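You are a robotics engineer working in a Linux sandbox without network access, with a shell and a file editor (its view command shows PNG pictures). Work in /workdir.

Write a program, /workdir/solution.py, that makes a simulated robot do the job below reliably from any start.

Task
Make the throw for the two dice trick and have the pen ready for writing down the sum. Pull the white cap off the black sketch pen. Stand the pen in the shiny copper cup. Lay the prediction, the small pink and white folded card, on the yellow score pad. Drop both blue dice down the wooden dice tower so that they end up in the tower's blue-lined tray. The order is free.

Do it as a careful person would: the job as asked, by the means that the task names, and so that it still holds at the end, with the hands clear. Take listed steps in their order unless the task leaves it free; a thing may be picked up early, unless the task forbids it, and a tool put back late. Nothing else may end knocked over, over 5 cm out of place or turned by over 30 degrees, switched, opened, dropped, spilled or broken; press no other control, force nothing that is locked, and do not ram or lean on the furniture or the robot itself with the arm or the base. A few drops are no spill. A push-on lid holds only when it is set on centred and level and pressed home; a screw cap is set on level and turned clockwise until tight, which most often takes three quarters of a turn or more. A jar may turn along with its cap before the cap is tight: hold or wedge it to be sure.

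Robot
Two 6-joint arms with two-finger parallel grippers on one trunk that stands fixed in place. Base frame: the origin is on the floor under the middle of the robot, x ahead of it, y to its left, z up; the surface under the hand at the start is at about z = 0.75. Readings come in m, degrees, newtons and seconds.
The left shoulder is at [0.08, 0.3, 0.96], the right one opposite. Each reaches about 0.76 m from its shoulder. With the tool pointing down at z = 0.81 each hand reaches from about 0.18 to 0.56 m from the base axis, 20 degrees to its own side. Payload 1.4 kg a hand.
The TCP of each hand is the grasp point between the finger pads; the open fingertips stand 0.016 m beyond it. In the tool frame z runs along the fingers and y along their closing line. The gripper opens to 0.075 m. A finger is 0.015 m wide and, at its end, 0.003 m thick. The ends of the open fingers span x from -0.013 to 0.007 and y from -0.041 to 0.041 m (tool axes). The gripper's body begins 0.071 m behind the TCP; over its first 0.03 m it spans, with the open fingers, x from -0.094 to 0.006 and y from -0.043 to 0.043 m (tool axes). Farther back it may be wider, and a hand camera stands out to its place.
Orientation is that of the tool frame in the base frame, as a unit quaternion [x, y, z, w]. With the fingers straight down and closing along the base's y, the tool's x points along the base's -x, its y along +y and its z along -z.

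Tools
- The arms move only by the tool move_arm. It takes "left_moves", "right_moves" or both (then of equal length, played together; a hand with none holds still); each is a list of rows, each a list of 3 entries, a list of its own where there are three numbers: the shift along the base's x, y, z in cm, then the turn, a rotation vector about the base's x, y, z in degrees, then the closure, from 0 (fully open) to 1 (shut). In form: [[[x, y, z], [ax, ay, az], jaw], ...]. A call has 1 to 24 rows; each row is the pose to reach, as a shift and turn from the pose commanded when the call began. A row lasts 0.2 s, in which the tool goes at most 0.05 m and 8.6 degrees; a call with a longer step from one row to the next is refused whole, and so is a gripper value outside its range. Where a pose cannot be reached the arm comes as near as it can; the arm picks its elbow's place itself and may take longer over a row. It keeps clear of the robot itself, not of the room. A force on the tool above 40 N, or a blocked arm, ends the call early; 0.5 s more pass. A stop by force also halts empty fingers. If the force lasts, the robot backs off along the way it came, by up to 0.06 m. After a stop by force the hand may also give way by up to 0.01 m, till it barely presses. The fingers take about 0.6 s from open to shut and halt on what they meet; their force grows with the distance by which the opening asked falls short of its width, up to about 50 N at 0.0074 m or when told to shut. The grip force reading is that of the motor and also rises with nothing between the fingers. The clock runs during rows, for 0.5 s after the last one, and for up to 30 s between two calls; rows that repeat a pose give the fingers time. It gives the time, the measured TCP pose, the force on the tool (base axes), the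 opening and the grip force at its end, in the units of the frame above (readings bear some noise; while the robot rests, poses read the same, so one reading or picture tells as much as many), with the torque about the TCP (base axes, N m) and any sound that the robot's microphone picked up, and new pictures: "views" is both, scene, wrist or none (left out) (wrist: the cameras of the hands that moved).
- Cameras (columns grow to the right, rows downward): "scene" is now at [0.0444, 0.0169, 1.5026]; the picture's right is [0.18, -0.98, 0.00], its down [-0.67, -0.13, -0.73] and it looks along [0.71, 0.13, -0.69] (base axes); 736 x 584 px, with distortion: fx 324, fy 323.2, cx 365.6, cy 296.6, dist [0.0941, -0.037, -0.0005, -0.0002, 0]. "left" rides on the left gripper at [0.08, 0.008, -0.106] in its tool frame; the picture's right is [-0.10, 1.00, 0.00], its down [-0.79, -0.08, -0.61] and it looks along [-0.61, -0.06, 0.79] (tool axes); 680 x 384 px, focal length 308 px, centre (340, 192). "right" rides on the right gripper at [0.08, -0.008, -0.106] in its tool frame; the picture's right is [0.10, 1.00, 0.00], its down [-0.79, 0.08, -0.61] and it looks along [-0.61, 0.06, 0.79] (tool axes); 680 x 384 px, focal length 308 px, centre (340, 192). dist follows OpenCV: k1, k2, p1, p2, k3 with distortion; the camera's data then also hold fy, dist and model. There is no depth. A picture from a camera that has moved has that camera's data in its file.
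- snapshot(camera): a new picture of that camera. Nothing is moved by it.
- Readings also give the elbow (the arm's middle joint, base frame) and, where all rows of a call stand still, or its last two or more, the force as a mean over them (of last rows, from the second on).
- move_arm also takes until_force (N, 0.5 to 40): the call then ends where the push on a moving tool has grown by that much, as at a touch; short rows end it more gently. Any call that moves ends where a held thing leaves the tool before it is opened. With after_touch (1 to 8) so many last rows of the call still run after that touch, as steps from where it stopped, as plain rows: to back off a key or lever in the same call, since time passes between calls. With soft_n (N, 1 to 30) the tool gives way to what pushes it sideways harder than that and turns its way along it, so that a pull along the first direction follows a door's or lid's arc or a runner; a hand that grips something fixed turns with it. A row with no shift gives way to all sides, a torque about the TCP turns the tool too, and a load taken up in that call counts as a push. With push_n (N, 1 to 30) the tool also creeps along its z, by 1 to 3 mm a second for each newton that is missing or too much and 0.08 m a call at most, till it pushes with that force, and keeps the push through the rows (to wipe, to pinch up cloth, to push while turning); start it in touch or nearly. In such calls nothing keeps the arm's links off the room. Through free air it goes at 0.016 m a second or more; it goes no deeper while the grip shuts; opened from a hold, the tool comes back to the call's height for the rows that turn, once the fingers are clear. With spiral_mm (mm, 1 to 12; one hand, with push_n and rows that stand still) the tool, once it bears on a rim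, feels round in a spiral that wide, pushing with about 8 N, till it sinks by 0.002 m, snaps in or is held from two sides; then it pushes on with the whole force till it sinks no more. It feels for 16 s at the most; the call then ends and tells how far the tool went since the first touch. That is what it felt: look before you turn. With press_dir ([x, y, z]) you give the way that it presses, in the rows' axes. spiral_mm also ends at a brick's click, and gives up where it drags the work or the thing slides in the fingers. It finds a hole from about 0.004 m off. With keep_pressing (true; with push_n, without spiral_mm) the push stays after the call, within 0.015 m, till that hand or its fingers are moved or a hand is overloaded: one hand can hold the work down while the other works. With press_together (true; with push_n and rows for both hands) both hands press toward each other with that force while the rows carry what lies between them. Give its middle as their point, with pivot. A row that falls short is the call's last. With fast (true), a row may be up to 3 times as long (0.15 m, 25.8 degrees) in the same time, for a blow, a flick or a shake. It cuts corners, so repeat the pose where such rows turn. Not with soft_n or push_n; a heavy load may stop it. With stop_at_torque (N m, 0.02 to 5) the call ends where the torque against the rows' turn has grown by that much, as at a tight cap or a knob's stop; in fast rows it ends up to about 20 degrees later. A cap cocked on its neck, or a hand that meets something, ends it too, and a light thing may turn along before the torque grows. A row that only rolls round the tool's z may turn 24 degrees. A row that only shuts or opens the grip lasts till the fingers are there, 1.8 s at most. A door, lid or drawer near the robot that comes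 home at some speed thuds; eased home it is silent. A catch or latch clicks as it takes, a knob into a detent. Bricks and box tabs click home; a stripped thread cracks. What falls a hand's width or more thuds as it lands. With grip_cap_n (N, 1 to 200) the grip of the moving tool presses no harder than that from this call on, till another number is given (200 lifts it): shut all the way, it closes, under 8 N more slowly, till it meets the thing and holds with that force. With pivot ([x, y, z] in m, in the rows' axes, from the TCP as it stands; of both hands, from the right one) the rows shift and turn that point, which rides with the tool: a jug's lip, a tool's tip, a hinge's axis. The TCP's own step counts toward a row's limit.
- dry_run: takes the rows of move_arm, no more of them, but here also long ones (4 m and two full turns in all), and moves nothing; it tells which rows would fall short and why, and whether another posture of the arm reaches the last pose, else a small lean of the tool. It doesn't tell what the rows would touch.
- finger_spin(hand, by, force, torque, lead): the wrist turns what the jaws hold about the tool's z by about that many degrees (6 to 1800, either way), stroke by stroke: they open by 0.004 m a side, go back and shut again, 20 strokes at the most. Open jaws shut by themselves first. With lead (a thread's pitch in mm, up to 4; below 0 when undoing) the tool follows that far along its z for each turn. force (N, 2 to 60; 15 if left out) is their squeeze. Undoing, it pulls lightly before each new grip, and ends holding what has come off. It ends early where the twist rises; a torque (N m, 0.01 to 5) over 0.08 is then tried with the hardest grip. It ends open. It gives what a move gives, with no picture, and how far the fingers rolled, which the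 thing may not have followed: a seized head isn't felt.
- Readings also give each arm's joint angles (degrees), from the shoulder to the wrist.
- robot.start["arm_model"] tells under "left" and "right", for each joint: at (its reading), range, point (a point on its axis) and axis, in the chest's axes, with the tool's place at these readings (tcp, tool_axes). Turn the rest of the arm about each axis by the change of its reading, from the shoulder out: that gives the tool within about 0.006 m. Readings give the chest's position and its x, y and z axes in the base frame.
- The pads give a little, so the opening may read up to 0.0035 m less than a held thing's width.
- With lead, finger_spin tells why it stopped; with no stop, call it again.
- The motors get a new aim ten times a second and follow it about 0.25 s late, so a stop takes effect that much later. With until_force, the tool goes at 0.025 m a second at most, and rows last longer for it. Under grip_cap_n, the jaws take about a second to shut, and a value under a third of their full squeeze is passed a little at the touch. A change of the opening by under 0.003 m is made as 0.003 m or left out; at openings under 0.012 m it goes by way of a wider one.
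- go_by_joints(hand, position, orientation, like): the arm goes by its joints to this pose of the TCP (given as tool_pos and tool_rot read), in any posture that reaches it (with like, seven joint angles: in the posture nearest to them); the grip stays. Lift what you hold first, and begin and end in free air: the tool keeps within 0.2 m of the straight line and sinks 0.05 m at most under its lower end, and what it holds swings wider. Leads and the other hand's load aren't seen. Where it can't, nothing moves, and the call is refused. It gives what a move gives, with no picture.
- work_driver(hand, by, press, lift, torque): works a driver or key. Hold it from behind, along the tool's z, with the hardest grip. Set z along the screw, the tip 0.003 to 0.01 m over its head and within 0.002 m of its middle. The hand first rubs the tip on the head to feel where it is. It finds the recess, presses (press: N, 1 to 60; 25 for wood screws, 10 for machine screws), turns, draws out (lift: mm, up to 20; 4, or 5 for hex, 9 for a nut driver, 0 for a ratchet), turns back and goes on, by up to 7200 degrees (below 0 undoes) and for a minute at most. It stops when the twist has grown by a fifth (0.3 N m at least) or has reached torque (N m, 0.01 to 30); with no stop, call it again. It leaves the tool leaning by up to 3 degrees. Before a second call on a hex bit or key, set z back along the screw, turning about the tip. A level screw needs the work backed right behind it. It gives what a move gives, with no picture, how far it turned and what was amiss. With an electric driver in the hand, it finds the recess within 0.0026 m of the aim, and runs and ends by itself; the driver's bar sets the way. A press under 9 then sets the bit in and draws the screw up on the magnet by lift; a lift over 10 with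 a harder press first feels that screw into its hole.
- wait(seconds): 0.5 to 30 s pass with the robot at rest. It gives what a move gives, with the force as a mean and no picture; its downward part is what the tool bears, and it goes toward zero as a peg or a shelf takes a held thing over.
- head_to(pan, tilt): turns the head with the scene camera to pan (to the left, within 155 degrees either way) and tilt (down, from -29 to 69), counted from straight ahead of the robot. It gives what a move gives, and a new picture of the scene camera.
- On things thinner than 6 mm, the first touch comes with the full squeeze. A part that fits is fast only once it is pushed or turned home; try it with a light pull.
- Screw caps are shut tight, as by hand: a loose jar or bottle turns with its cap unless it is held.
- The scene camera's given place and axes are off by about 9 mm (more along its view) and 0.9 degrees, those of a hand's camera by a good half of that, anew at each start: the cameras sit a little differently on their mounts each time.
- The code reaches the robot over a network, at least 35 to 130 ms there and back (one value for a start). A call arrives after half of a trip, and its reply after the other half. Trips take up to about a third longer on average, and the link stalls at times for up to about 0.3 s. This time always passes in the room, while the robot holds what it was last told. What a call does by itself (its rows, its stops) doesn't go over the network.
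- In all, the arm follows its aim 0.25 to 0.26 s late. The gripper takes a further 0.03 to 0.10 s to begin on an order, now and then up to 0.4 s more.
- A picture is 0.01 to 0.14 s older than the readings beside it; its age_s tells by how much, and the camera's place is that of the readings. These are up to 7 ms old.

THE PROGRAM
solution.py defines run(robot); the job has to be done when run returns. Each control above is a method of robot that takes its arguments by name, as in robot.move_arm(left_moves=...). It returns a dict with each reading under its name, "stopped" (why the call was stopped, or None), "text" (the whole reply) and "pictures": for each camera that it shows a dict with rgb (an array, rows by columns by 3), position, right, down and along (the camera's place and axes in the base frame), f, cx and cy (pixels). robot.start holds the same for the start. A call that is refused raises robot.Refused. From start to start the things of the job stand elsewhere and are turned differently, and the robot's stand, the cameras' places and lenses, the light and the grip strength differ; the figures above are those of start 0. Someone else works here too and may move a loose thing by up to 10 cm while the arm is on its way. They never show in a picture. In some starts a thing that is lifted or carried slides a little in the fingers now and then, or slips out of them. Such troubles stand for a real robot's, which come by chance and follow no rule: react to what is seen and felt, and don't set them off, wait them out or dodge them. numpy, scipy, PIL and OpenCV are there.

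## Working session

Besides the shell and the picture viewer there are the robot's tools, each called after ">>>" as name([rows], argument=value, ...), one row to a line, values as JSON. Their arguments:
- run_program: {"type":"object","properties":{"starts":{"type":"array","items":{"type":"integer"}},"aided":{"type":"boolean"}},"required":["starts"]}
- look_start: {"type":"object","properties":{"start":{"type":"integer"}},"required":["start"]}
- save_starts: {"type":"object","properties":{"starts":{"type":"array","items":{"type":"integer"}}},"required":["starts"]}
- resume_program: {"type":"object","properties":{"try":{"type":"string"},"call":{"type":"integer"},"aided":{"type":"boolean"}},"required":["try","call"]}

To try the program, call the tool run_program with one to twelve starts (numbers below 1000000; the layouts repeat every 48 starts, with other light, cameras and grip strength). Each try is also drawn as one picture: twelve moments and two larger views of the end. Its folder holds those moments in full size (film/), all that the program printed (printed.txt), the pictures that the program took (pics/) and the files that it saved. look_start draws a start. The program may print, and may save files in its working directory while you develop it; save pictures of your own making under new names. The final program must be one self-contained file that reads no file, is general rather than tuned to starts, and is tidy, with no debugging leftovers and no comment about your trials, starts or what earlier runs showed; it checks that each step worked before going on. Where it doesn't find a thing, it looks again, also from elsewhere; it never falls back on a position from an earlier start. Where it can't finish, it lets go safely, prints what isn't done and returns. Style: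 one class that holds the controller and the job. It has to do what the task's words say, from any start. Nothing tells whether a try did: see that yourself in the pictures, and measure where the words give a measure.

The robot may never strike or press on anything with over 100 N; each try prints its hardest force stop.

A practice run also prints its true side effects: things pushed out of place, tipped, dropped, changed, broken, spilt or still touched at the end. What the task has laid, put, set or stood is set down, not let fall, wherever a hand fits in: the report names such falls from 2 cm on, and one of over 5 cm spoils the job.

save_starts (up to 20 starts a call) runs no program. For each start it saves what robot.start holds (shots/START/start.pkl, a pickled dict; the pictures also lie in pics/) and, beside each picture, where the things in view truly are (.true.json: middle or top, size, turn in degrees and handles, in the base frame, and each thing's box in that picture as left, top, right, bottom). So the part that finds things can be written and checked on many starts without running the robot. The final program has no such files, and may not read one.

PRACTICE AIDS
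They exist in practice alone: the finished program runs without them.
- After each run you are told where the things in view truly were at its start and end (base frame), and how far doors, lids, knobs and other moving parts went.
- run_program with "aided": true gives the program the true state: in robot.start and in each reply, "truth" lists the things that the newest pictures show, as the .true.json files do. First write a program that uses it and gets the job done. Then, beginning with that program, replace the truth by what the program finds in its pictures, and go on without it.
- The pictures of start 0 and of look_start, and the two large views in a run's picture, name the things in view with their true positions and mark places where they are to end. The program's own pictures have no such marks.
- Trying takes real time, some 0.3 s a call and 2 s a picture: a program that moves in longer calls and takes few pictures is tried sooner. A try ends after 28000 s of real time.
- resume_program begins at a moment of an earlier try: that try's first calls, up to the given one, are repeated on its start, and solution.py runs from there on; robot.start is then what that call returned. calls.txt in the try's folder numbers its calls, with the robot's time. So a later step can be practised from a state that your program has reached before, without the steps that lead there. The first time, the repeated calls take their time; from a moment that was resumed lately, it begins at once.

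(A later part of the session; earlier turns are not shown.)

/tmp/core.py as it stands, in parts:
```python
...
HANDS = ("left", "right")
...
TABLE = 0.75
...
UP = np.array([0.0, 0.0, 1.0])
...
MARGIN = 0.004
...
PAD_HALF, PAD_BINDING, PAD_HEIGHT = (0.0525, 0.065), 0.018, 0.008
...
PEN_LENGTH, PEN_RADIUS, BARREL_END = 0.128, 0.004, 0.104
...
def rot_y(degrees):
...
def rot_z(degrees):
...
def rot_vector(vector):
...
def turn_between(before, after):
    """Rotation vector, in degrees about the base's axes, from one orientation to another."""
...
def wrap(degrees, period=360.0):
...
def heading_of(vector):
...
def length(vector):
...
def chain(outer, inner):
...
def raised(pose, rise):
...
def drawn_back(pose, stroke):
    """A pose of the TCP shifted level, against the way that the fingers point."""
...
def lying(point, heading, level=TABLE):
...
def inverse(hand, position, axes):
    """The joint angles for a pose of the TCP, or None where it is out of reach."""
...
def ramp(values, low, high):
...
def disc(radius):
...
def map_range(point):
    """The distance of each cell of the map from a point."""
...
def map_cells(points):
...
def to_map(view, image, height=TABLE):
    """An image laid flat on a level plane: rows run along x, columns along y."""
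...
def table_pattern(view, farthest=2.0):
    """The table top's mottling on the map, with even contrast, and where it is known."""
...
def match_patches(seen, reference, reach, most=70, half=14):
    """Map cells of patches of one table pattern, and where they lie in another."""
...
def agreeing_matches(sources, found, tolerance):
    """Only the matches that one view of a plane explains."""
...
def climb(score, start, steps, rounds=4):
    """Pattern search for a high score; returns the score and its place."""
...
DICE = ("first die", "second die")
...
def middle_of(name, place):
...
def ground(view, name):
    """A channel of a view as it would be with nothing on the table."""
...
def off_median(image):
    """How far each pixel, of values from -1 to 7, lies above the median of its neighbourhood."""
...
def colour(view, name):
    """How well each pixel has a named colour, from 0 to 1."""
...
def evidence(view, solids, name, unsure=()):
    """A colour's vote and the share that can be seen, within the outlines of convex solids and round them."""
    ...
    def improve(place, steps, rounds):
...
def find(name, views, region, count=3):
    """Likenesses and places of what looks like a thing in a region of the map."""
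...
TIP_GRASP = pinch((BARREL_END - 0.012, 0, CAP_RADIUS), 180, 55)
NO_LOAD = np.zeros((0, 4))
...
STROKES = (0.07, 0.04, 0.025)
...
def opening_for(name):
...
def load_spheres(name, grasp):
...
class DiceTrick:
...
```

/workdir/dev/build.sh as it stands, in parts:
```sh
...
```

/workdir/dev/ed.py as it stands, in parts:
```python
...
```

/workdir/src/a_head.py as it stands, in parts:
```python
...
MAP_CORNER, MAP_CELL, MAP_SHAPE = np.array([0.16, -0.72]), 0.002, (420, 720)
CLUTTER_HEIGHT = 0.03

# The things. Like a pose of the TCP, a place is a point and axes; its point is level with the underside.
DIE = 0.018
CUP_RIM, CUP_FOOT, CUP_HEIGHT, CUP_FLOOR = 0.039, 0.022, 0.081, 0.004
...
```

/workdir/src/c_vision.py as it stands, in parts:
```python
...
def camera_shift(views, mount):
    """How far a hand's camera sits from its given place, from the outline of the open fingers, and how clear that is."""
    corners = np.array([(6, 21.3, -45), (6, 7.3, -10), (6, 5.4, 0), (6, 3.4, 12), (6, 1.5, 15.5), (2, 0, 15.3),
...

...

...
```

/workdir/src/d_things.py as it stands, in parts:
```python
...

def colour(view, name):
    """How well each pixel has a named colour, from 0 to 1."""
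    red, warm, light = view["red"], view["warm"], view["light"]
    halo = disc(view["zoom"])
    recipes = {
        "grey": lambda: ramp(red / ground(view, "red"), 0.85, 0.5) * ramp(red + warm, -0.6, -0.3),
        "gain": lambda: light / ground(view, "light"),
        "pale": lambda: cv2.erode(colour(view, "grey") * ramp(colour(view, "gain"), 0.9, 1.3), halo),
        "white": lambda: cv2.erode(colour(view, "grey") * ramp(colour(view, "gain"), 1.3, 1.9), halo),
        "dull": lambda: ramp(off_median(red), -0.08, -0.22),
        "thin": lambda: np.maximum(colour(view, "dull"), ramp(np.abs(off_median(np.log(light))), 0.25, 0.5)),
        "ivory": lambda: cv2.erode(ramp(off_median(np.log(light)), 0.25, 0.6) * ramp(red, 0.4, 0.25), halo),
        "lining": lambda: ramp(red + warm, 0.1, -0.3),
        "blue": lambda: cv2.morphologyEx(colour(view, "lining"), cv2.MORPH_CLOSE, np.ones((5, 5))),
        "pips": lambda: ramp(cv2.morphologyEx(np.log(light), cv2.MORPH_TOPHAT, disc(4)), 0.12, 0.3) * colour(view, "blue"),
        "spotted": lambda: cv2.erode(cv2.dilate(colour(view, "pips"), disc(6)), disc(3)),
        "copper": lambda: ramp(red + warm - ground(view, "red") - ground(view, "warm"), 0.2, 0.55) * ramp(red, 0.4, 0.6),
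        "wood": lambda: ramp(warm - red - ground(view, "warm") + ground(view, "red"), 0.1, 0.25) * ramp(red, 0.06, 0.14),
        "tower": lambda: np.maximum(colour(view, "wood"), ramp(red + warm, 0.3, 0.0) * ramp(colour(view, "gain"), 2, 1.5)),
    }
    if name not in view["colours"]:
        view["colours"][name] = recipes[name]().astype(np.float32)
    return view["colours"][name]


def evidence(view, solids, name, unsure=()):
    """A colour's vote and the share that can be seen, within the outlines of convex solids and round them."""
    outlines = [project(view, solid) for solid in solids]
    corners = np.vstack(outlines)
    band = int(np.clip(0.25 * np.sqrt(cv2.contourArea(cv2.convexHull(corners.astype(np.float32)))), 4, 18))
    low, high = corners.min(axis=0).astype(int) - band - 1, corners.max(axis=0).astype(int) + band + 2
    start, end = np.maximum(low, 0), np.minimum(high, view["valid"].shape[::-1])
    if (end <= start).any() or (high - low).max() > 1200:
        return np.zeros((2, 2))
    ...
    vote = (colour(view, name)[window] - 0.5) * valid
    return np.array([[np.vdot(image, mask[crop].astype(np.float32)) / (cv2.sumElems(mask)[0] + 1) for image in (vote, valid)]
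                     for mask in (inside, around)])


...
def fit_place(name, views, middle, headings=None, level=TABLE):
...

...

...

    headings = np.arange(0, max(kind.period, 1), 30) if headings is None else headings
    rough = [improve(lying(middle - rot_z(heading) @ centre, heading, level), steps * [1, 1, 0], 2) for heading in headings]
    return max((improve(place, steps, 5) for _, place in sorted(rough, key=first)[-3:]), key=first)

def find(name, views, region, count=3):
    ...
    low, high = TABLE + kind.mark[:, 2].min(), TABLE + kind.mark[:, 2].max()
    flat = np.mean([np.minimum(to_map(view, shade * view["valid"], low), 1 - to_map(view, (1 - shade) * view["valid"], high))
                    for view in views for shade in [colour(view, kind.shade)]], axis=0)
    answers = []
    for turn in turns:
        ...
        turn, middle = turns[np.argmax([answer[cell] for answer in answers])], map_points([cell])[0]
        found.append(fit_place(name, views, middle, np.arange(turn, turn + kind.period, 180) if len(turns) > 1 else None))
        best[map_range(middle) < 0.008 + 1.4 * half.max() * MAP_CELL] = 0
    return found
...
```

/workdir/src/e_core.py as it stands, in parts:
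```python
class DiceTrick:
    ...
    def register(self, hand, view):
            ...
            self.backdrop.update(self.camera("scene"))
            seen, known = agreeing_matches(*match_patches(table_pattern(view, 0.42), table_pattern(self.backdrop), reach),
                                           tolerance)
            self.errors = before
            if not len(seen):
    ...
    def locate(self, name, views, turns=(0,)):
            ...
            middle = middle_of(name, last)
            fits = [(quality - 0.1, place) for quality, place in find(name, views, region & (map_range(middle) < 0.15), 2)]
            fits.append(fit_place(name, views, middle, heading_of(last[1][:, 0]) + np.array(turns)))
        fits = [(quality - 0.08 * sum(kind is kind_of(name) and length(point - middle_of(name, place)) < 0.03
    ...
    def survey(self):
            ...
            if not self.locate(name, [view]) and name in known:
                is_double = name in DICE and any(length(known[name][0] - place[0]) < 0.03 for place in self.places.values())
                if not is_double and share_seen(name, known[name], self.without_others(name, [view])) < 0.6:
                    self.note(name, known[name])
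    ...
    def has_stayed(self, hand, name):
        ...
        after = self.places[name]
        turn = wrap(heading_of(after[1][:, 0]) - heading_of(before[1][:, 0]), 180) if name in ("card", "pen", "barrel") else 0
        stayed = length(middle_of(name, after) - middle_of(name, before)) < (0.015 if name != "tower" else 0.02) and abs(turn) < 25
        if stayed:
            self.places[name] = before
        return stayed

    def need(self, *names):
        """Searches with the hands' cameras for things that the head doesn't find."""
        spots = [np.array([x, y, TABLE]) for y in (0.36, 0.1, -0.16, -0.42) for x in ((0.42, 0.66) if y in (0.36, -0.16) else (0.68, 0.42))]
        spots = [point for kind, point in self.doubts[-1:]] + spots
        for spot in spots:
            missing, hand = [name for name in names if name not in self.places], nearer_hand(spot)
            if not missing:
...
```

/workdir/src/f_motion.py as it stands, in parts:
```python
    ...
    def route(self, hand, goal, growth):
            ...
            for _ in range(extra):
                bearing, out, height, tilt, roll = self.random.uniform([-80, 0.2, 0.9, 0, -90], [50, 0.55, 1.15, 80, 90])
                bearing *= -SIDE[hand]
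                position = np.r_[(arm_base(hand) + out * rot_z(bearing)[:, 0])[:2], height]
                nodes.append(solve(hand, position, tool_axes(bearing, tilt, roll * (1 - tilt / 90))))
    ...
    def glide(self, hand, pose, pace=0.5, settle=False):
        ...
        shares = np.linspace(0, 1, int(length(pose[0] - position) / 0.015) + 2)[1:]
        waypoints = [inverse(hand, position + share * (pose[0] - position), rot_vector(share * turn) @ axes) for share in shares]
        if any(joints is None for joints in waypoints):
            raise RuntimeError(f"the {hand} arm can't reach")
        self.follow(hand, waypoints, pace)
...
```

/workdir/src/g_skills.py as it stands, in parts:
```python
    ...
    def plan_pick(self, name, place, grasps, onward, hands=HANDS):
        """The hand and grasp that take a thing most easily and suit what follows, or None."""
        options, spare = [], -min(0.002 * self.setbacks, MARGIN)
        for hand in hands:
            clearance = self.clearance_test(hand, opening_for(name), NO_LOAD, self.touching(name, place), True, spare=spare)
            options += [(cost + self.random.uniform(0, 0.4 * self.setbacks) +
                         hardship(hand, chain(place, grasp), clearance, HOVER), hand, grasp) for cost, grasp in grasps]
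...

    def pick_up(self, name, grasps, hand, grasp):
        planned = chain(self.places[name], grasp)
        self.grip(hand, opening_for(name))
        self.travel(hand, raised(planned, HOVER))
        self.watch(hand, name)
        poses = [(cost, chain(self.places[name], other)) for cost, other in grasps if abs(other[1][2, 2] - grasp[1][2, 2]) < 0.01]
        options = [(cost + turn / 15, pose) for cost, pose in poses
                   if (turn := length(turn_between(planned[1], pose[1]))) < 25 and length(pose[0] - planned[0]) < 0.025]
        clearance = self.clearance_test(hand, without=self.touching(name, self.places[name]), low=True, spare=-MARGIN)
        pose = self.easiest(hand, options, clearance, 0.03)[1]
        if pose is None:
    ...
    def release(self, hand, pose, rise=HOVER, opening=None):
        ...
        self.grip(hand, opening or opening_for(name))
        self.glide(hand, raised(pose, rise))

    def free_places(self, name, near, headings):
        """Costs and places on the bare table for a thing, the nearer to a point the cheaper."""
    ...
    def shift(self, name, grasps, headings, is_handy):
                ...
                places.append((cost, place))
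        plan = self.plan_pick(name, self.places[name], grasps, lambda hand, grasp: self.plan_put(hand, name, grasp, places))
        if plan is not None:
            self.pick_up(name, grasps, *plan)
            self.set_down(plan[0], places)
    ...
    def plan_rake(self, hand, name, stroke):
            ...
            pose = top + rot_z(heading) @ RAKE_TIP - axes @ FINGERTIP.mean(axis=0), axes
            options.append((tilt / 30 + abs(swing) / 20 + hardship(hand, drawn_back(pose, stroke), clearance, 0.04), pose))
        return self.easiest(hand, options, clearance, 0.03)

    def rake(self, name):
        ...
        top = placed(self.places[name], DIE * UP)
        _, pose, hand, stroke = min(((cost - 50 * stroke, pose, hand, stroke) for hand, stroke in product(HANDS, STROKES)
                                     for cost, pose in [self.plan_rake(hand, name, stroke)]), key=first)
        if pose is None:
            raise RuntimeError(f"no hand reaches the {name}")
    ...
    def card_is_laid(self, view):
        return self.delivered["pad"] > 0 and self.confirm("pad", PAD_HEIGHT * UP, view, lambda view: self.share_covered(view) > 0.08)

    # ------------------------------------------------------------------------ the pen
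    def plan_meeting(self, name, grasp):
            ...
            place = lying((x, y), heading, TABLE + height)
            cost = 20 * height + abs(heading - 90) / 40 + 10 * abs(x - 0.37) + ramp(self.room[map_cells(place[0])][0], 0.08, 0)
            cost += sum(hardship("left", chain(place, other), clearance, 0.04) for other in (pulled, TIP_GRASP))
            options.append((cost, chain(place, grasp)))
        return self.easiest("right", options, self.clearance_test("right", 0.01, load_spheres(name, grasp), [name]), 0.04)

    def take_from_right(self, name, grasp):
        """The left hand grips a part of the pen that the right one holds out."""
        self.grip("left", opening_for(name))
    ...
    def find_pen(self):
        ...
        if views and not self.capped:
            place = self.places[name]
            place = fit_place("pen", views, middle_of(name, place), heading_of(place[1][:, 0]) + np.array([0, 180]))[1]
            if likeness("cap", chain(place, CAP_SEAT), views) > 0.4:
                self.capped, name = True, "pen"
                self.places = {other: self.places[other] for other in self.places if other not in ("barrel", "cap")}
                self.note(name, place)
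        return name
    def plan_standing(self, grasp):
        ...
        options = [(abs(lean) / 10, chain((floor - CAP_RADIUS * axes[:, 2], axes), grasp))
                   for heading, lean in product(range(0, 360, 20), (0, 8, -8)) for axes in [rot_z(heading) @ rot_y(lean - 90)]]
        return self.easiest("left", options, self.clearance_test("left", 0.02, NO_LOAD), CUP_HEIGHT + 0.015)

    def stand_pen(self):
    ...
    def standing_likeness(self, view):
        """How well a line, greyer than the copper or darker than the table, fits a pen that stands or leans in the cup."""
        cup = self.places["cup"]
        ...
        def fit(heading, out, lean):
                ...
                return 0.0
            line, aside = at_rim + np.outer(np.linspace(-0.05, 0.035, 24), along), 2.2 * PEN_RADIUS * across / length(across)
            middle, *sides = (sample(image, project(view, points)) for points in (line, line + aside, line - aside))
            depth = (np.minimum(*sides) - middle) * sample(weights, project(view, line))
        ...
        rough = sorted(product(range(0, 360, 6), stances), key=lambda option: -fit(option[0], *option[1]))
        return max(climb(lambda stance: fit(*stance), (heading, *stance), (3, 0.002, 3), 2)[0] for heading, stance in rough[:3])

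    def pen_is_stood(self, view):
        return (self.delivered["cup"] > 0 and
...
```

```bash
cd /workdir; python3 - <<'E'
exec(open('dev/ed.py').read())
sub(C,'"""How far a hand\'s camera sits from its given place, from the outline of the open fingers, and how clear that is."""',
      '"""How far a hand\'s camera sits from its given place, by the open fingers\' outline, and how clear that is."""')
swap(D,'def colour(view, name):','def evidence(','''def colour(view, name):
    """How well each pixel has a named colour, from 0 to 1."""
    red, warm, light = view["red"], view["warm"], view["light"]
    halo = disc(view["zoom"])

    def of(other):
        return colour(view, other)

    def excess(channel):
        return view[channel] - ground(view, channel)

    recipes = {
        "grey": lambda: ramp(red / ground(view, "red"), 0.85, 0.5) * ramp(red + warm, -0.6, -0.3),
        "gain": lambda: light / ground(view, "light"),
        "pale": lambda: cv2.erode(of("grey") * ramp(of("gain"), 0.9, 1.3), halo),
        "white": lambda: cv2.erode(of("grey") * ramp(of("gain"), 1.3, 1.9), halo),
        "dull": lambda: ramp(off_median(red), -0.08, -0.22),
        "thin": lambda: np.maximum(of("dull"), ramp(np.abs(off_median(np.log(light))), 0.25, 0.5)),
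        "ivory": lambda: cv2.erode(ramp(off_median(np.log(light)), 0.25, 0.6) * ramp(red, 0.4, 0.25), halo),
        "lining": lambda: ramp(red + warm, 0.1, -0.3),
        "blue": lambda: cv2.morphologyEx(of("lining"), cv2.MORPH_CLOSE, np.ones((5, 5))),
        "pips": lambda: ramp(cv2.morphologyEx(np.log(light), cv2.MORPH_TOPHAT, disc(4)), 0.12, 0.3) * of("blue"),
        "spotted": lambda: cv2.erode(cv2.dilate(of("pips"), disc(6)), disc(3)),
        "copper": lambda: ramp(excess("red") + excess("warm"), 0.2, 0.55) * ramp(red, 0.4, 0.6),
        "wood": lambda: ramp(excess("warm") - excess("red"), 0.1, 0.25) * ramp(red, 0.06, 0.14),
        "tower": lambda: np.maximum(of("wood"), ramp(red + warm, 0.3, 0.0) * ramp(of("gain"), 2, 1.5)),
    }
    if name not in view["colours"]:
        view["colours"][name] = recipes[name]().astype(np.float32)
    return view["colours"][name]


''')
sub(D,'''    return np.array([[np.vdot(image, mask[crop].astype(np.float32)) / (cv2.sumElems(mask)[0] + 1) for image in (vote, valid)]
                     for mask in (inside, around)])''','''    return np.array([[np.vdot(image, mask[crop].astype(np.float32)) / (cv2.sumElems(mask)[0] + 1)
                      for image in (vote, valid)] for mask in (inside, around)])''')
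sub(D,'''    rough = [improve(lying(middle - rot_z(heading) @ centre, heading, level), steps * [1, 1, 0], 2) for heading in headings]''',
'''    rough = [improve(lying(middle - rot_z(heading) @ centre, heading, level), steps * [1, 1, 0], 2)
             for heading in headings]''')
sub(D,'''    flat = np.mean([np.minimum(to_map(view, shade * view["valid"], low), 1 - to_map(view, (1 - shade) * view["valid"], high))
''','''    flat = np.mean([np.minimum(to_map(view, shade * view["valid"], low),
                               1 - to_map(view, (1 - shade) * view["valid"], high))
''')
sub(D,'''        found.append(fit_place(name, views, middle, np.arange(turn, turn + kind.period, 180) if len(turns) > 1 else None))
''','''        headings = np.arange(turn, turn + kind.period, 180) if len(turns) > 1 else None
        found.append(fit_place(name, views, middle, headings))
''')
sub(E,'''            seen, known = agreeing_matches(*match_patches(table_pattern(view, 0.42), table_pattern(self.backdrop), reach),
                                           tolerance)
''','''            matches = match_patches(table_pattern(view, 0.42), table_pattern(self.backdrop), reach)
            seen, known = agreeing_matches(*matches, tolerance)
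''')
sub(E,'''            fits = [(quality - 0.1, place) for quality, place in find(name, views, region & (map_range(middle) < 0.15), 2)]
''','''            nearby = find(name, views, region & (map_range(middle) < 0.15), 2)
            fits = [(quality - 0.1, place) for quality, place in nearby]
''')
sub(E,'''                is_double = name in DICE and any(length(known[name][0] - place[0]) < 0.03 for place in self.places.values())
''','''                is_double = name in DICE and any(length(known[name][0] - at) < 0.03 for at, _ in self.places.values())
''')
sub(E,'''        turn = wrap(heading_of(after[1][:, 0]) - heading_of(before[1][:, 0]), 180) if name in ("card", "pen", "barrel") else 0
        stayed = length(middle_of(name, after) - middle_of(name, before)) < (0.015 if name != "tower" else 0.02) and abs(turn) < 25
        if stayed:
            self.places[name] = before
        return stayed
''','''        shift = length(middle_of(name, after) - middle_of(name, before))
        turn = abs(wrap(heading_of(after[1][:, 0]) - heading_of(before[1][:, 0]), 180))
        if shift > (0.02 if name == "tower" else 0.015) or (turn > 25 and name in ("card", "pen", "barrel")):
            return False
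        self.places[name] = before
        return True
''')
sub(E,'''        spots = [np.array([x, y, TABLE]) for y in (0.36, 0.1, -0.16, -0.42) for x in ((0.42, 0.66) if y in (0.36, -0.16) else (0.68, 0.42))]
        spots = [point for kind, point in self.doubts[-1:]] + spots
        for spot in spots:
''','''        for spot in [point for _, point in self.doubts[-1:]] + SEARCH_SPOTS:
''')
sub(A,'''CLUTTER_HEIGHT = 0.03
''','''CLUTTER_HEIGHT = 0.03
SEARCH_SPOTS = [np.array([x, y, TABLE]) for x, y in ((0.42, 0.36), (0.66, 0.36), (0.68, 0.1), (0.42, 0.1),
                                                     (0.42, -0.16), (0.66, -0.16), (0.68, -0.42), (0.42, -0.42))]
''')
sub(F,'''                bearing, out, height, tilt, roll = self.random.uniform([-80, 0.2, 0.9, 0, -90], [50, 0.55, 1.15, 80, 90])
''','''                bearing, out, height, tilt, roll = self.random.uniform([-80, 0.2, 0.9, 0, -90],
                                                                       [50, 0.55, 1.15, 80, 90])
''')
sub(F,'''        waypoints = [inverse(hand, position + share * (pose[0] - position), rot_vector(share * turn) @ axes) for share in shares]
''','''        waypoints = [inverse(hand, position + share * (pose[0] - position), rot_vector(share * turn) @ axes)
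                     for share in shares]
''')
sub(G,'''        options, spare = [], -min(0.002 * self.setbacks, MARGIN)
        for hand in hands:
            clearance = self.clearance_test(hand, opening_for(name), NO_LOAD, self.touching(name, place), True, spare=spare)
''','''        options, without, spare = [], self.touching(name, place), -min(0.002 * self.setbacks, MARGIN)
        for hand in hands:
            clearance = self.clearance_test(hand, opening_for(name), NO_LOAD, without, low=True, spare=spare)
''')
sub(G,'''        poses = [(cost, chain(self.places[name], other)) for cost, other in grasps if abs(other[1][2, 2] - grasp[1][2, 2]) < 0.01]
        options = [(cost + turn / 15, pose) for cost, pose in poses
                   if (turn := length(turn_between(planned[1], pose[1]))) < 25 and length(pose[0] - planned[0]) < 0.025]
        clearance = self.clearance_test(hand, without=self.touching(name, self.places[name]), low=True, spare=-MARGIN)
''','''        place = self.places[name]
        poses = [(cost, chain(place, other)) for cost, other in grasps if abs(other[1][2, 2] - grasp[1][2, 2]) < 0.01]
        options = [(cost + turn / 15, pose) for cost, pose in poses
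                   if (turn := length(turn_between(planned[1], pose[1]))) < 25 and length(pose[0] - planned[0]) < 0.025]
        clearance = self.clearance_test(hand, without=self.touching(name, place), low=True, spare=-MARGIN)
''')
sub(G,'''    def pick_up(self, name, grasps, hand, grasp):
''','''    def pick_up(self, name, grasps, hand, grasp):
        """Takes a thing by a planned grasp, or by one close to it that suits what the hand sees from above."""
''')
sub(G,'''        plan = self.plan_pick(name, self.places[name], grasps, lambda hand, grasp: self.plan_put(hand, name, grasp, places))
''','''        plan = self.plan_pick(name, self.places[name], grasps,
                              lambda hand, grasp: self.plan_put(hand, name, grasp, places))
''')
sub(G,'''                self.glide(hand, raised(pose, rise))
        raise RuntimeError(f"the {hand} hand can't get to the {target}")''','''                self.glide(hand, raised(pose, rise))
                raise RuntimeError(f"the {target} has moved")
        raise RuntimeError(f"the {hand} hand can't get to the {target}")''')
sub(G,'''            options.append((tilt / 30 + abs(swing) / 20 + hardship(hand, drawn_back(pose, stroke), clearance, 0.04), pose))
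''','''            cost = tilt / 30 + abs(swing) / 20 + hardship(hand, drawn_back(pose, stroke), clearance, 0.04)
            options.append((cost, pose))
''')
sub(G,'''        _, pose, hand, stroke = min(((cost - 50 * stroke, pose, hand, stroke) for hand, stroke in product(HANDS, STROKES)
                                     for cost, pose in [self.plan_rake(hand, name, stroke)]), key=first)
''','''        plans = [(cost - 50 * stroke, pose, hand, stroke) for hand, stroke in product(HANDS, STROKES)
                 for cost, pose in [self.plan_rake(hand, name, stroke)]]
        _, pose, hand, stroke = min(plans, key=first)
''')
sub(G,'''        return self.delivered["pad"] > 0 and self.confirm("pad", PAD_HEIGHT * UP, view, lambda view: self.share_covered(view) > 0.08)
''','''        return (self.delivered["pad"] > 0 and
                self.confirm("pad", PAD_HEIGHT * UP, view, lambda view: self.share_covered(view) > 0.08))
''')
sub(G,'''            cost = 20 * height + abs(heading - 90) / 40 + 10 * abs(x - 0.37) + ramp(self.room[map_cells(place[0])][0], 0.08, 0)
            cost += sum(hardship("left", chain(place, other), clearance, 0.04) for other in (pulled, TIP_GRASP))
            options.append((cost, chain(place, grasp)))
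        return self.easiest("right", options, self.clearance_test("right", 0.01, load_spheres(name, grasp), [name]), 0.04)
''','''            cost = 20 * height + abs(heading - 90) / 40 + 10 * abs(x - 0.37)
            cost += ramp(self.room[map_cells(place[0])][0], 0.08, 0)
            cost += sum(hardship("left", chain(place, other), clearance, 0.04) for other in (pulled, TIP_GRASP))
            options.append((cost, chain(place, grasp)))
        clearance = self.clearance_test("right", 0.01, load_spheres(name, grasp), [name])
        return self.easiest("right", options, clearance, 0.04)
''')
sub(G,'''                   for heading, lean in product(range(0, 360, 20), (0, 8, -8)) for axes in [rot_z(heading) @ rot_y(lean - 90)]]
''','''                   for heading, lean in product(range(0, 360, 20), (0, 8, -8))
                   for axes in [rot_z(heading) @ rot_y(lean - 90)]]
''')
sub(G,'"""How well a line, greyer than the copper or darker than the table, fits a pen that stands or leans in the cup."""',
      '"""How well a line, greyer than the copper or darker than the table, fits a pen that stands in the cup."""')
sub(G,'''            line, aside = at_rim + np.outer(np.linspace(-0.05, 0.035, 24), along), 2.2 * PEN_RADIUS * across / length(across)
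''','''            line = at_rim + np.outer(np.linspace(-0.05, 0.035, 24), along)
            aside = 2.2 * PEN_RADIUS * across / length(across)
''')
sub(G,'''        return max(climb(lambda stance: fit(*stance), (heading, *stance), (3, 0.002, 3), 2)[0] for heading, stance in rough[:3])
''','''        return max(climb(lambda stance: fit(*stance), (heading, *stance), (3, 0.002, 3), 2)[0]
                   for heading, stance in rough[:3])
''')
E
awk 'length>120{print FILENAME":"FNR": "length": "$0}' src/*.py; dev/build.sh; cat dev/exp13.py; cat dev/mock.py | head -60
```

```text
CASES = {820: ('card', 'travel', 'card on'), 972: ('barrel', 'travel', 'pen'), 4803: ('pen', 13, 'pen'), 4805: ('pen', 5, 'pen'),
         4809: ('cap', 'cross', 'pen'), 4810: ('barrel', 'other', 'pen'), 4813: ('barrel', 18, 'pen'), 4816: ('barrel', 'travel', 'pen')}
def run(robot):
    robot = Rec(robot); LOGF = open('dev.txt', 'w')
    thing, phase, part = CASES[start_no()]
    d = DiceTrick(robot); instrument(d, robot, LOGF)
    d.parts = {k: v for k, v in d.parts.items() if part in k}
    send = d.send; state = {'done': False}; rng = np.random.default_rng(start_no())
    def drop(hand):
        print('slip', thing, phase, d.in_hand(hand)[0].round(3))
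        d.closure[hand] = 0.6; send(hand, [d.aim[hand]] * 2); d.closure[hand] = 1.0; send(hand, [d.aim[hand]] * 2)
        return 'injected slip'
    def slipping(hand, aims, **o):
        far = length(forward(hand, aims[-1])[0] - forward(hand, d.aim[hand])[0]); stack = [f.name for f in traceback.extract_stack()]
        mine = hand in d.held and d.held[hand][0].endswith(thing) and d.closure[hand] == 1
        if not state['done']:
            if mine and (phase == 'travel' and far > .11 or phase == 'cross' and 'cross' in stack):
                state['done'] = True; send(hand, aims[:max(2, int(len(aims) * rng.uniform(0.25, 0.7)))]); return drop(hand)
            if phase == 'other' and 'set_down' in stack:
                state['done'] = True; drop('right')
            if mine and thing == 'pen' and phase in (5, 13):
                state['done'] = True; n, g = d.held[hand]; pv = np.array([.024, 0, .004])
                d.held[hand] = n, chain((pv - rot_y(phase) @ pv, rot_y(phase)), g)
        return send(hand, aims, **o)
    d.send = slipping
    if phase == 18:
        ps = d.plan_standing; pv = np.array([.092, 0, .005])
        d.plan_standing = lambda g: ps(chain((pv - rot_y(-phase) @ pv, rot_y(-phase)), g))
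    try:
        d.run()
    except Exception:
        LOGF.write(traceback.format_exc()); print(traceback.format_exc()[-300:])
    finally:
        robot.save(); LOGF.close()
"""usage: mock.py seed0 seed1 [mode] ; kinematic mock with stubbed vision. mode: m=moves, s=slips, v=verbose"""
exec(open('/workdir/dev/t_find.py').read().split("if __name__")[0])
exec(open('/workdir/dev/rec.py').read())
import io,contextlib
START=pickle.load(open('/workdir/shots/1/start.pkl','rb'))
WID={'die':.017,'card':.008,'pen':.0067,'barrel':.0067,'cap':.0086}
class Mock:
    class Refused(Exception): pass
    def __init__(s,layout,rng,mode):
        s.start=START;s.rng=rng;s.mode=mode;s.t=0;s.log=[0];s.hits=Counter();s.notes=[]
        s.q={h:np.delete(np.array(START[h+'_joint angles'],float),2) for h in HANDS};s.cmd={h:forward(h,s.q[h]) for h in HANDS}
        s.w={h:.075 for h in HANDS};s.P={k:tplaces(layout,k)[0] for k in('tower','cup','pad','pen','card')}
        s.P['a die'],s.P['b die']=tplaces(layout,'die');s.H={};s.got=Counter();s.moves=2*('m' in mode);s.slips=1*('s' in mode)
    def reading(s,stopped=None):
        r={'stopped':stopped,'pictures':START['pictures'],'time':s.t};s.log.append(0)
        for h in HANDS: r[h+'_joint angles']=np.insert(s.q[h],2,0);r[h+'_width']=s.w[h];r[h+'_force']=0
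        return r
    def wait(s,seconds): s.t+=seconds;return s.reading()
    def land(s,h):
        n,g=s.H.pop(h);p=chain(forward(h,s.q[h]),undo(g))
        if any(m==n for m,_ in s.H.values()): return
        m=middle_of(n,p);k=n.split()[-1]
        if k=='die' and m[2]>.955 and abs(placed(undo(s.P['tower']),m)[:2]-[0,SHAFT_MIDDLE]).max()<.035: s.got['tower']+=1
        elif k=='card' and length((m-s.P['pad'][0])[:2])<.04: s.got['pad']+=1
        elif k=='barrel' and p[1][2,0]>.8 and length((m-s.P['cup'][0])[:2])<.03: s.got['cup']+=1
        else:
            if p[0][2]>.77: s.notes.append(f'fall {n} {p[0][2]-.75:.2f}')
            hd=heading_of(p[1][:,0]);q=lying(m-rot_z(hd)@kind_of(n).mark.mean(0),hd);s.P[n]=q
            if p[0][2]>.79: s.displace(n,.03,.1)
    def displace(s,n,a,b):
        for _ in range(200):
            old=s.P[n];m=middle_of(n,old)+s.rng.uniform(a,b)*rot_z(s.rng.uniform(0,360))[:,0];hd=heading_of(old[1][:,0])+s.rng.uniform(-35,35)
            q=lying(m-rot_z(hd)@kind_of(n).mark.mean(0),hd);pts=np.vstack(body_of(n,q)+[middle_of(n,q)[None]])
            if .3<m[0] and range_from(nearer_hand(m),m)<.72 and abs(m[1])<.47 and all(solid_distance(so,pts).min()>.015 for o in s.P if o!=n for so in bounds(o,s.P[o])):
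                s.P[n]=q;s.notes.append(f'moved {n} {m[:2].round(2)}');return
    def move_arm(s,left_moves=None,right_moves=None,views=None):
        h='left' if left_moves else 'right';rows=left_moves or right_moves;p0,a0=s.cmd[h];assert 0<len(rows)<=24
        prev=s.cmd[h];s.t+=.5
        for sh,tu,j in rows:
            c=(p0+np.array(sh)/100,rot_vector(np.array(tu,float))@a0);s.t+=.2
            if length(c[0]-prev[0])>.05 or length(turn_between(prev[1],c[1]))>8.6: raise s.Refused('step')
            prev=s.cmd[h]=c;aim=inverse(h,*c)
            if aim is None: s.hits['unreach']+=1;continue
            before=forward(h,s.q[h]);s.q[h]=np.clip(s.q[h],aim-JOINT_FRICTION,aim+JOINT_FRICTION);pose=forward(h,s.q[h])
            tip=placed(pose,PINCH);want=.075*(1-j)
            if want>.02 and h in s.H: s.land(h)
            if j==1 and s.w[h]>.02:
                held={n:chain(forward(o,s.q[o]),undo(g)) for o,(n,g) in s.H.items()}
                for n,p in {**s.P,**held}.items():
                    if n.split()[-1] in WID and min(solid_distance(so,tip[None])[0] for so in bounds(n,p))<.006:
                        s.P.pop(n,None);g=chain(undo(p),pose)
                        if n=='pen' and n in held: s.H['right']=('barrel',s.H['right'][1]);n,g='cap',chain(undo(CAP_SEAT),g)
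                        s.H[h]=(n,g);break
            s.w[h]=WID[s.H[h][0].split()[-1]] if h in s.H else want
            sp=arm_spheres(h,s.q[h],hand_spheres(s.w[h],s.d.mount(h)));o=HANDS[h=='left']
            for n,p in list(s.P.items()):
                gap=min((solid_distance(so,sp[:,:3])-sp[:,3]).min() for so in bounds(n,p))
                if n.endswith('die') and j==1 and h not in s.H and gap<.004: s.P[n]=(p[0]+(pose[0]-before[0])*[1,1,0],p[1])
                elif gap<-.002 and not(n=='card' and s.w[h]>.02): s.hits[f"{n}#{len(s.log)}"]+=1
                if s.moves and n!='tower' and length(tip-middle_of(n,p))<.09 and pose[0][2]<before[0][2]-.003 and s.rng.random()<.05 and length((tip-middle_of(n,p))[:2])<.06: s.moves-=1;s.displace(n,.07,.1)
```

```bash
cd /workdir; grep -h "has_stayed" runs/0[12]*/dev.txt runs/03*/dev.txt 2>/dev/null | head -5; grep -l "has_stayed.*False" runs/*/dev.txt; grep "has_stayed.*False" runs/*/dev.txt | cut -c1-200; grep -c "has_stayed" runs/*/dev.txt | awk -F: '{s+=$2} END{print s}'; cat dev/rec.py
```

```text
0


import pickle, sys, time, json, traceback
np.set_printoptions(precision=4, suppress=True, linewidth=200)
class Rec:
    """dev: records all calls"""
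    def __init__(s, robot):
        s._r = robot; s.wall = []; s.start = robot.start; s.Refused = robot.Refused; s.log = [('start', {}, robot.start)]
    def __getattr__(s, n):
        f = getattr(s._r, n)
        def g(**k):
            t0 = time.time()
            try: r = f(**k)
            except s._r.Refused as e:
                s.log.append((n, k, {'refused': str(e)})); raise
            s.log.append((n, k, r)); s.wall.append((t0, time.time())); return r
        return g
    def save(s): pickle.dump(s.wall, open('wall.pkl', 'wb')); pickle.dump(s.log, open('log.pkl', 'wb')); pickle.dump(s.__dict__.get('views'), open('views.pkl', 'wb'))
def start_no():
    import os
    return int(os.getcwd().split('start')[-1].split('_')[0])
def instrument(d, robot, F):
    """dev: traces methods, and keeps the calibrated views"""
    import functools
    depth = [0]; robot.views = []
    def short(x):
        if isinstance(x, dict) and 'lens' in x: return f"view{x.get('call')}" + ''
        if isinstance(x, tuple) and len(x) == 2 and isinstance(x[1], np.ndarray) and x[1].shape == (3, 3):
            z = x[1][:, 2]
            return f"{(x[0]*1e3).round().astype(int).tolist()}" + (f"h{heading_of(x[1][:, 0]):.0f}" if z[2] > .99 else f"h{heading_of(x[1][:, 1])-90:.0f}t{np.degrees(np.arccos(np.clip(-z[2], -1, 1))):.0f}")
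        if isinstance(x, (list, tuple)): return '[' + ','.join(map(short, x)) + ']' if len(x) < 4 else f'[{len(x)}]'
        if isinstance(x, np.ndarray): return str(x.round(3).tolist())
        if isinstance(x, float): return f'{x:.4g}'
        return '' if callable(x) or isinstance(x, range) else str(x)
    def wrapm(n):
        f = getattr(d, n)
        @functools.wraps(f)
        def g(*a, **k):
            c0 = len(robot.log); t0 = time.process_time(); depth[0] += 1
            if n in BIG: F.write(' '*depth[0] + f"> {n} {' '.join(map(short, a))} #{c0}\n")
            try: r = f(*a, **k)
            finally: depth[0] -= 1
            ex = ''
            if n in ('hand_view', 'look_ahead') and r:
                r['call'] = len(robot.log)-1 if d.reading is not robot.start else 0
                robot.views.append(dict(call=r['call'], cam=a[0] if a else 'scene', at=r['at'], axes=r['axes'], valid=np.packbits(r['valid'] > 0), places=dict(d.places), held=dict(d.held), poses={h: d.pose(h) for h in HANDS}))
                if n == 'look_ahead': return r
                ex = f"play {d.play[a[0]].round(1).tolist()}"
            if n == 'locate': ex = (short(d.places[a[0]]) if a[0] in d.places else '-') + (f" q={likeness(a[0], d.places[a[0]], d.without_others(a[0], a[1])):.2f}" if a[0] in d.places and a[1] else '')
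            if n in ('glide', 'travel'): ex = f"err {((d.pose(a[0])[0]-a[1][0])*1e3).round(1).tolist()} F {d.reading[a[0]+'_force']}"
            if n not in BIG: F.write(' '*depth[0] + f" {n} {' '.join(map(short, a))} -> {short(r) if r is not None else ''} {ex} #{len(robot.log)-1} {time.process_time()-t0:.1f}s\n"); F.flush()
            return r
        setattr(d, n, g)
    BIG = [n for n in 'survey inspect pick_up close_on release set_down shift bring_to rake throw_die lay_card stand_pen pull_cap take_from_right clear_up need find_pen'.split() if hasattr(d, n)]
    att = d.attempt
    def attempt(action):
        def g():
            try: action()
            except Exception as e: F.write(f'TROUBLE {e} #{len(robot.log)-1}\n'); raise
        return att(g)
    d.attempt = attempt
    for n in BIG + [n for n in 'hand_view look_ahead locate glide travel grip plan_pick plan_meeting count_dice refit_held share_covered standing_likeness'.split() if hasattr(d, n)]: wrapm(n)
    d.parts = {k: tuple(getattr(d, f.__name__) for f in v) for k, v in d.parts.items()}
```

```bash
cd /workdir; python3 - <<'E'
import glob,re
# count travels inside bring_to (repeats) in earlier traces
for f in sorted(glob.glob('runs/0[123]*/dev.txt')):
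    L=open(f).read().split('\n')
    for i,l in enumerate(L):
        if '> bring_to' in l:
            ind=len(l)-len(l.lstrip()); n=0; g=0
            for m in L[i+1:]:
                if len(m)-len(m.lstrip())<=ind: break
                if m.strip().startswith('travel'): n+=1
                if m.strip().startswith('glide'): g+=1
            if n>1 or g>2: print(f,l.strip(),n,g)
E
grep -h "> bring_to" runs/0[123]*/dev.txt | wc -l; grep -h TROUBLE runs/0[123]*/dev.txt | sed 's/#.*//' | sort | uniq -c
```

```text
runs/031_start4813/dev.txt > bring_to left cup  0.096 #60 4 12
165
      6 TROUBLE  
     27 TROUBLE no hand can take the card 
      7 TROUBLE no hand can take the pen 
      5 TROUBLE no hand reaches the first die 
      3 TROUBLE no hand reaches the second die 
      2 TROUBLE the barrel has been moved 
      6 TROUBLE the barrel is not where it was seen 
      4 TROUBLE the barrel is nowhere to be seen 
     11 TROUBLE the card has been moved 
      1 TROUBLE the card is not where it was seen
      7 TROUBLE the card is not where it was seen 
      3 TROUBLE the card is nowhere to be seen 
      2 TROUBLE the cup is nowhere to be seen 
      3 TROUBLE the first die has been moved 
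      6 TROUBLE the first die is nowhere to be seen 
      8 TROUBLE the left arm was stopped: injected slip 
      1 TROUBLE the left hand can't get to the cup 
      2 TROUBLE the left hand can't get to the pad 
      1 TROUBLE the left hand missed the barrel 
      1 TROUBLE the left hand missed the cap 
      3 TROUBLE the left hand missed the card
      5 TROUBLE the left hand missed the pen 
      1 TROUBLE the pen has been moved 
      1 TROUBLE the pen is not where it was seen
      1 TROUBLE the right arm finds no free way
      3 TROUBLE the right arm was stopped: injected slip 
      3 TROUBLE the right arm was stopped: stopped in row 7 (right hand): the held thing left the tool; the commanded pose is now the measured one 
      7 TROUBLE the right hand missed the first die 
      8 TROUBLE the right hand missed the pen 
      4 TROUBLE tuple indices must be integers or slices, not numpy.bool 
```

```bash
cd /workdir; for f in runs/0[123]*/dev.txt; do n=$(grep -c TROUBLE $f); if [ $n -gt 0 ]; then echo "$f $n: $(grep TROUBLE $f | sed 's/TROUBLE //; s/#.*//' | cut -c1-40 | uniq -c | tr -s ' ' | tr '\n' ';' | cut -c1-220)"; fi; done; ls runs | cut -c1-3 | uniq -c | tr '\n' ' '
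```

```text
runs/014_start3/dev.txt 1:  1 the pen is not where it was seen;
runs/015_start3/dev.txt 5:  3 the left hand missed the card; 1 the card is not where it was seen; 1 the right arm finds no free way;
runs/016_start1/dev.txt 3:  2 the first die is nowhere to be seen ; 1 the pen has been moved ;
runs/016_start4/dev.txt 8:  3 no hand can take the card ; 3 the card has been moved ; 1 no hand can take the card ; 1 the card has been moved ;
runs/017_start0/dev.txt 1:  1 tuple indices must be integers or slices;
runs/017_start13/dev.txt 1:  1 tuple indices must be integers or slices;
runs/017_start18/dev.txt 1:  1 tuple indices must be integers or slices;
runs/017_start52/dev.txt 1:  1 tuple indices must be integers or slices;
runs/018_start0/dev.txt 2:  1 the barrel is nowhere to be seen ; 1 the barrel is not where it was seen ;
runs/018_start18/dev.txt 2:  2 the barrel is nowhere to be seen ;
runs/018_start52/dev.txt 2:  1 the card has been moved ; 1 the barrel is nowhere to be seen ;
runs/019_start12/dev.txt 16:  1 the first die has been moved ; 3 the right hand missed the first die ; 1 the first die has been moved ; 3 the right hand missed the first die ; 8 the right hand missed the pen ;
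runs/019_start53/dev.txt 1:  1 the first die has been moved ;
runs/019_start7/dev.txt 4:  1 the card is not where it was seen ; 1 no hand can take the card ; 2 the card is nowhere to be seen ;
runs/020_start203635/dev.txt 2:  2 the first die is nowhere to be seen ;
runs/020_start24824/dev.txt 8:  5 the card is not where it was seen ; 2 no hand can take the card ; 1 the card is nowhere to be seen ;
runs/020_start3710/dev.txt 2:  2 the barrel is not where it was seen ;
runs/020_start96150/dev.txt 7:  1 the barrel is not where it was seen ; 1 no hand can take the pen ; 5 the left hand missed the pen ;
runs/021_start105/dev.txt 1:  1 ;
runs/021_start13/dev.txt 1:  1 ;
runs/021_start154/dev.txt 1:  1 ;
runs/021_start203635/dev.txt 2:  1 the right hand missed the first die ; 1 ;
runs/021_start291/dev.txt 1:  1 ;
runs/021_start60/dev.txt 1:  1 ;
runs/027_start193/dev.txt 4:  4 the card has been moved ;
runs/027_start298/dev.txt 8:  1 no hand can take the card ; 1 the card has been moved ; 6 no hand can take the card ;
runs/028_start1022/dev.txt 2:  1 the left arm was stopped: injected slip ; 1 the left hand can't get to the pad ;
runs/028_start1071/dev.txt 1:  1 the right arm was stopped: injected slip;
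runs/028_start1121/dev.txt 1:  1 the left arm was stopped: injected slip ;
runs/028_start770/dev.txt 3:  1 the right arm was stopped: injected slip; 2 the first die is nowhere to be seen ;
runs/028_start820/dev.txt 8:  1 the left arm was stopped: injected slip ; 1 the card is not where it was seen ; 6 no hand can take the card ;
runs/028_start871/dev.txt 4:  1 the right arm was stopped: injected slip; 3 the right arm was stopped: stopped in ro;
runs/028_start972/dev.txt 8:  1 the left arm was stopped: injected slip ; 3 no hand can take the pen ; 1 the barrel is not where it was seen ; 3 no hand can take the pen ;
runs/030_start1509/dev.txt 8:  3 no hand reaches the second die ; 5 no hand reaches the first die ;
runs/030_start2418/dev.txt 2:  1 the card has been moved ; 1 the left hand can't get to the pad ;
runs/031_start4803/dev.txt 1:  1 the left hand missed the cap ;
runs/031_start4809/dev.txt 1:  1 the left arm was stopped: injected slip ;
runs/031_start4810/dev.txt 3:  1 the left hand missed the barrel ; 2 the barrel has been moved ;
runs/031_start4813/dev.txt 4:  1 the left hand can't get to the cup ; 1 the cup is nowhere to be seen ; 1 the barrel is not where it was seen ; 1 the cup is nowhere to be seen ;
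runs/031_start4816/dev.txt 1:  1 the left arm was stopped: injected slip ;
runs/031_start820/dev.txt 8:  1 the left arm was stopped: injected slip ; 7 no hand can take the card ;
runs/031_start972/dev.txt 1:  1 the left arm was stopped: injected slip ;
      1 002       1 003       1 004       4 005       1 009       1 010       1 011       2 012       8 013       1 014       1 015       2 016       4 017       4 018       8 019       8 020       6 021       2 022       6 023       4 024       4 025       1 026       8 027       8 028       1 029       8 030       8 031 
```

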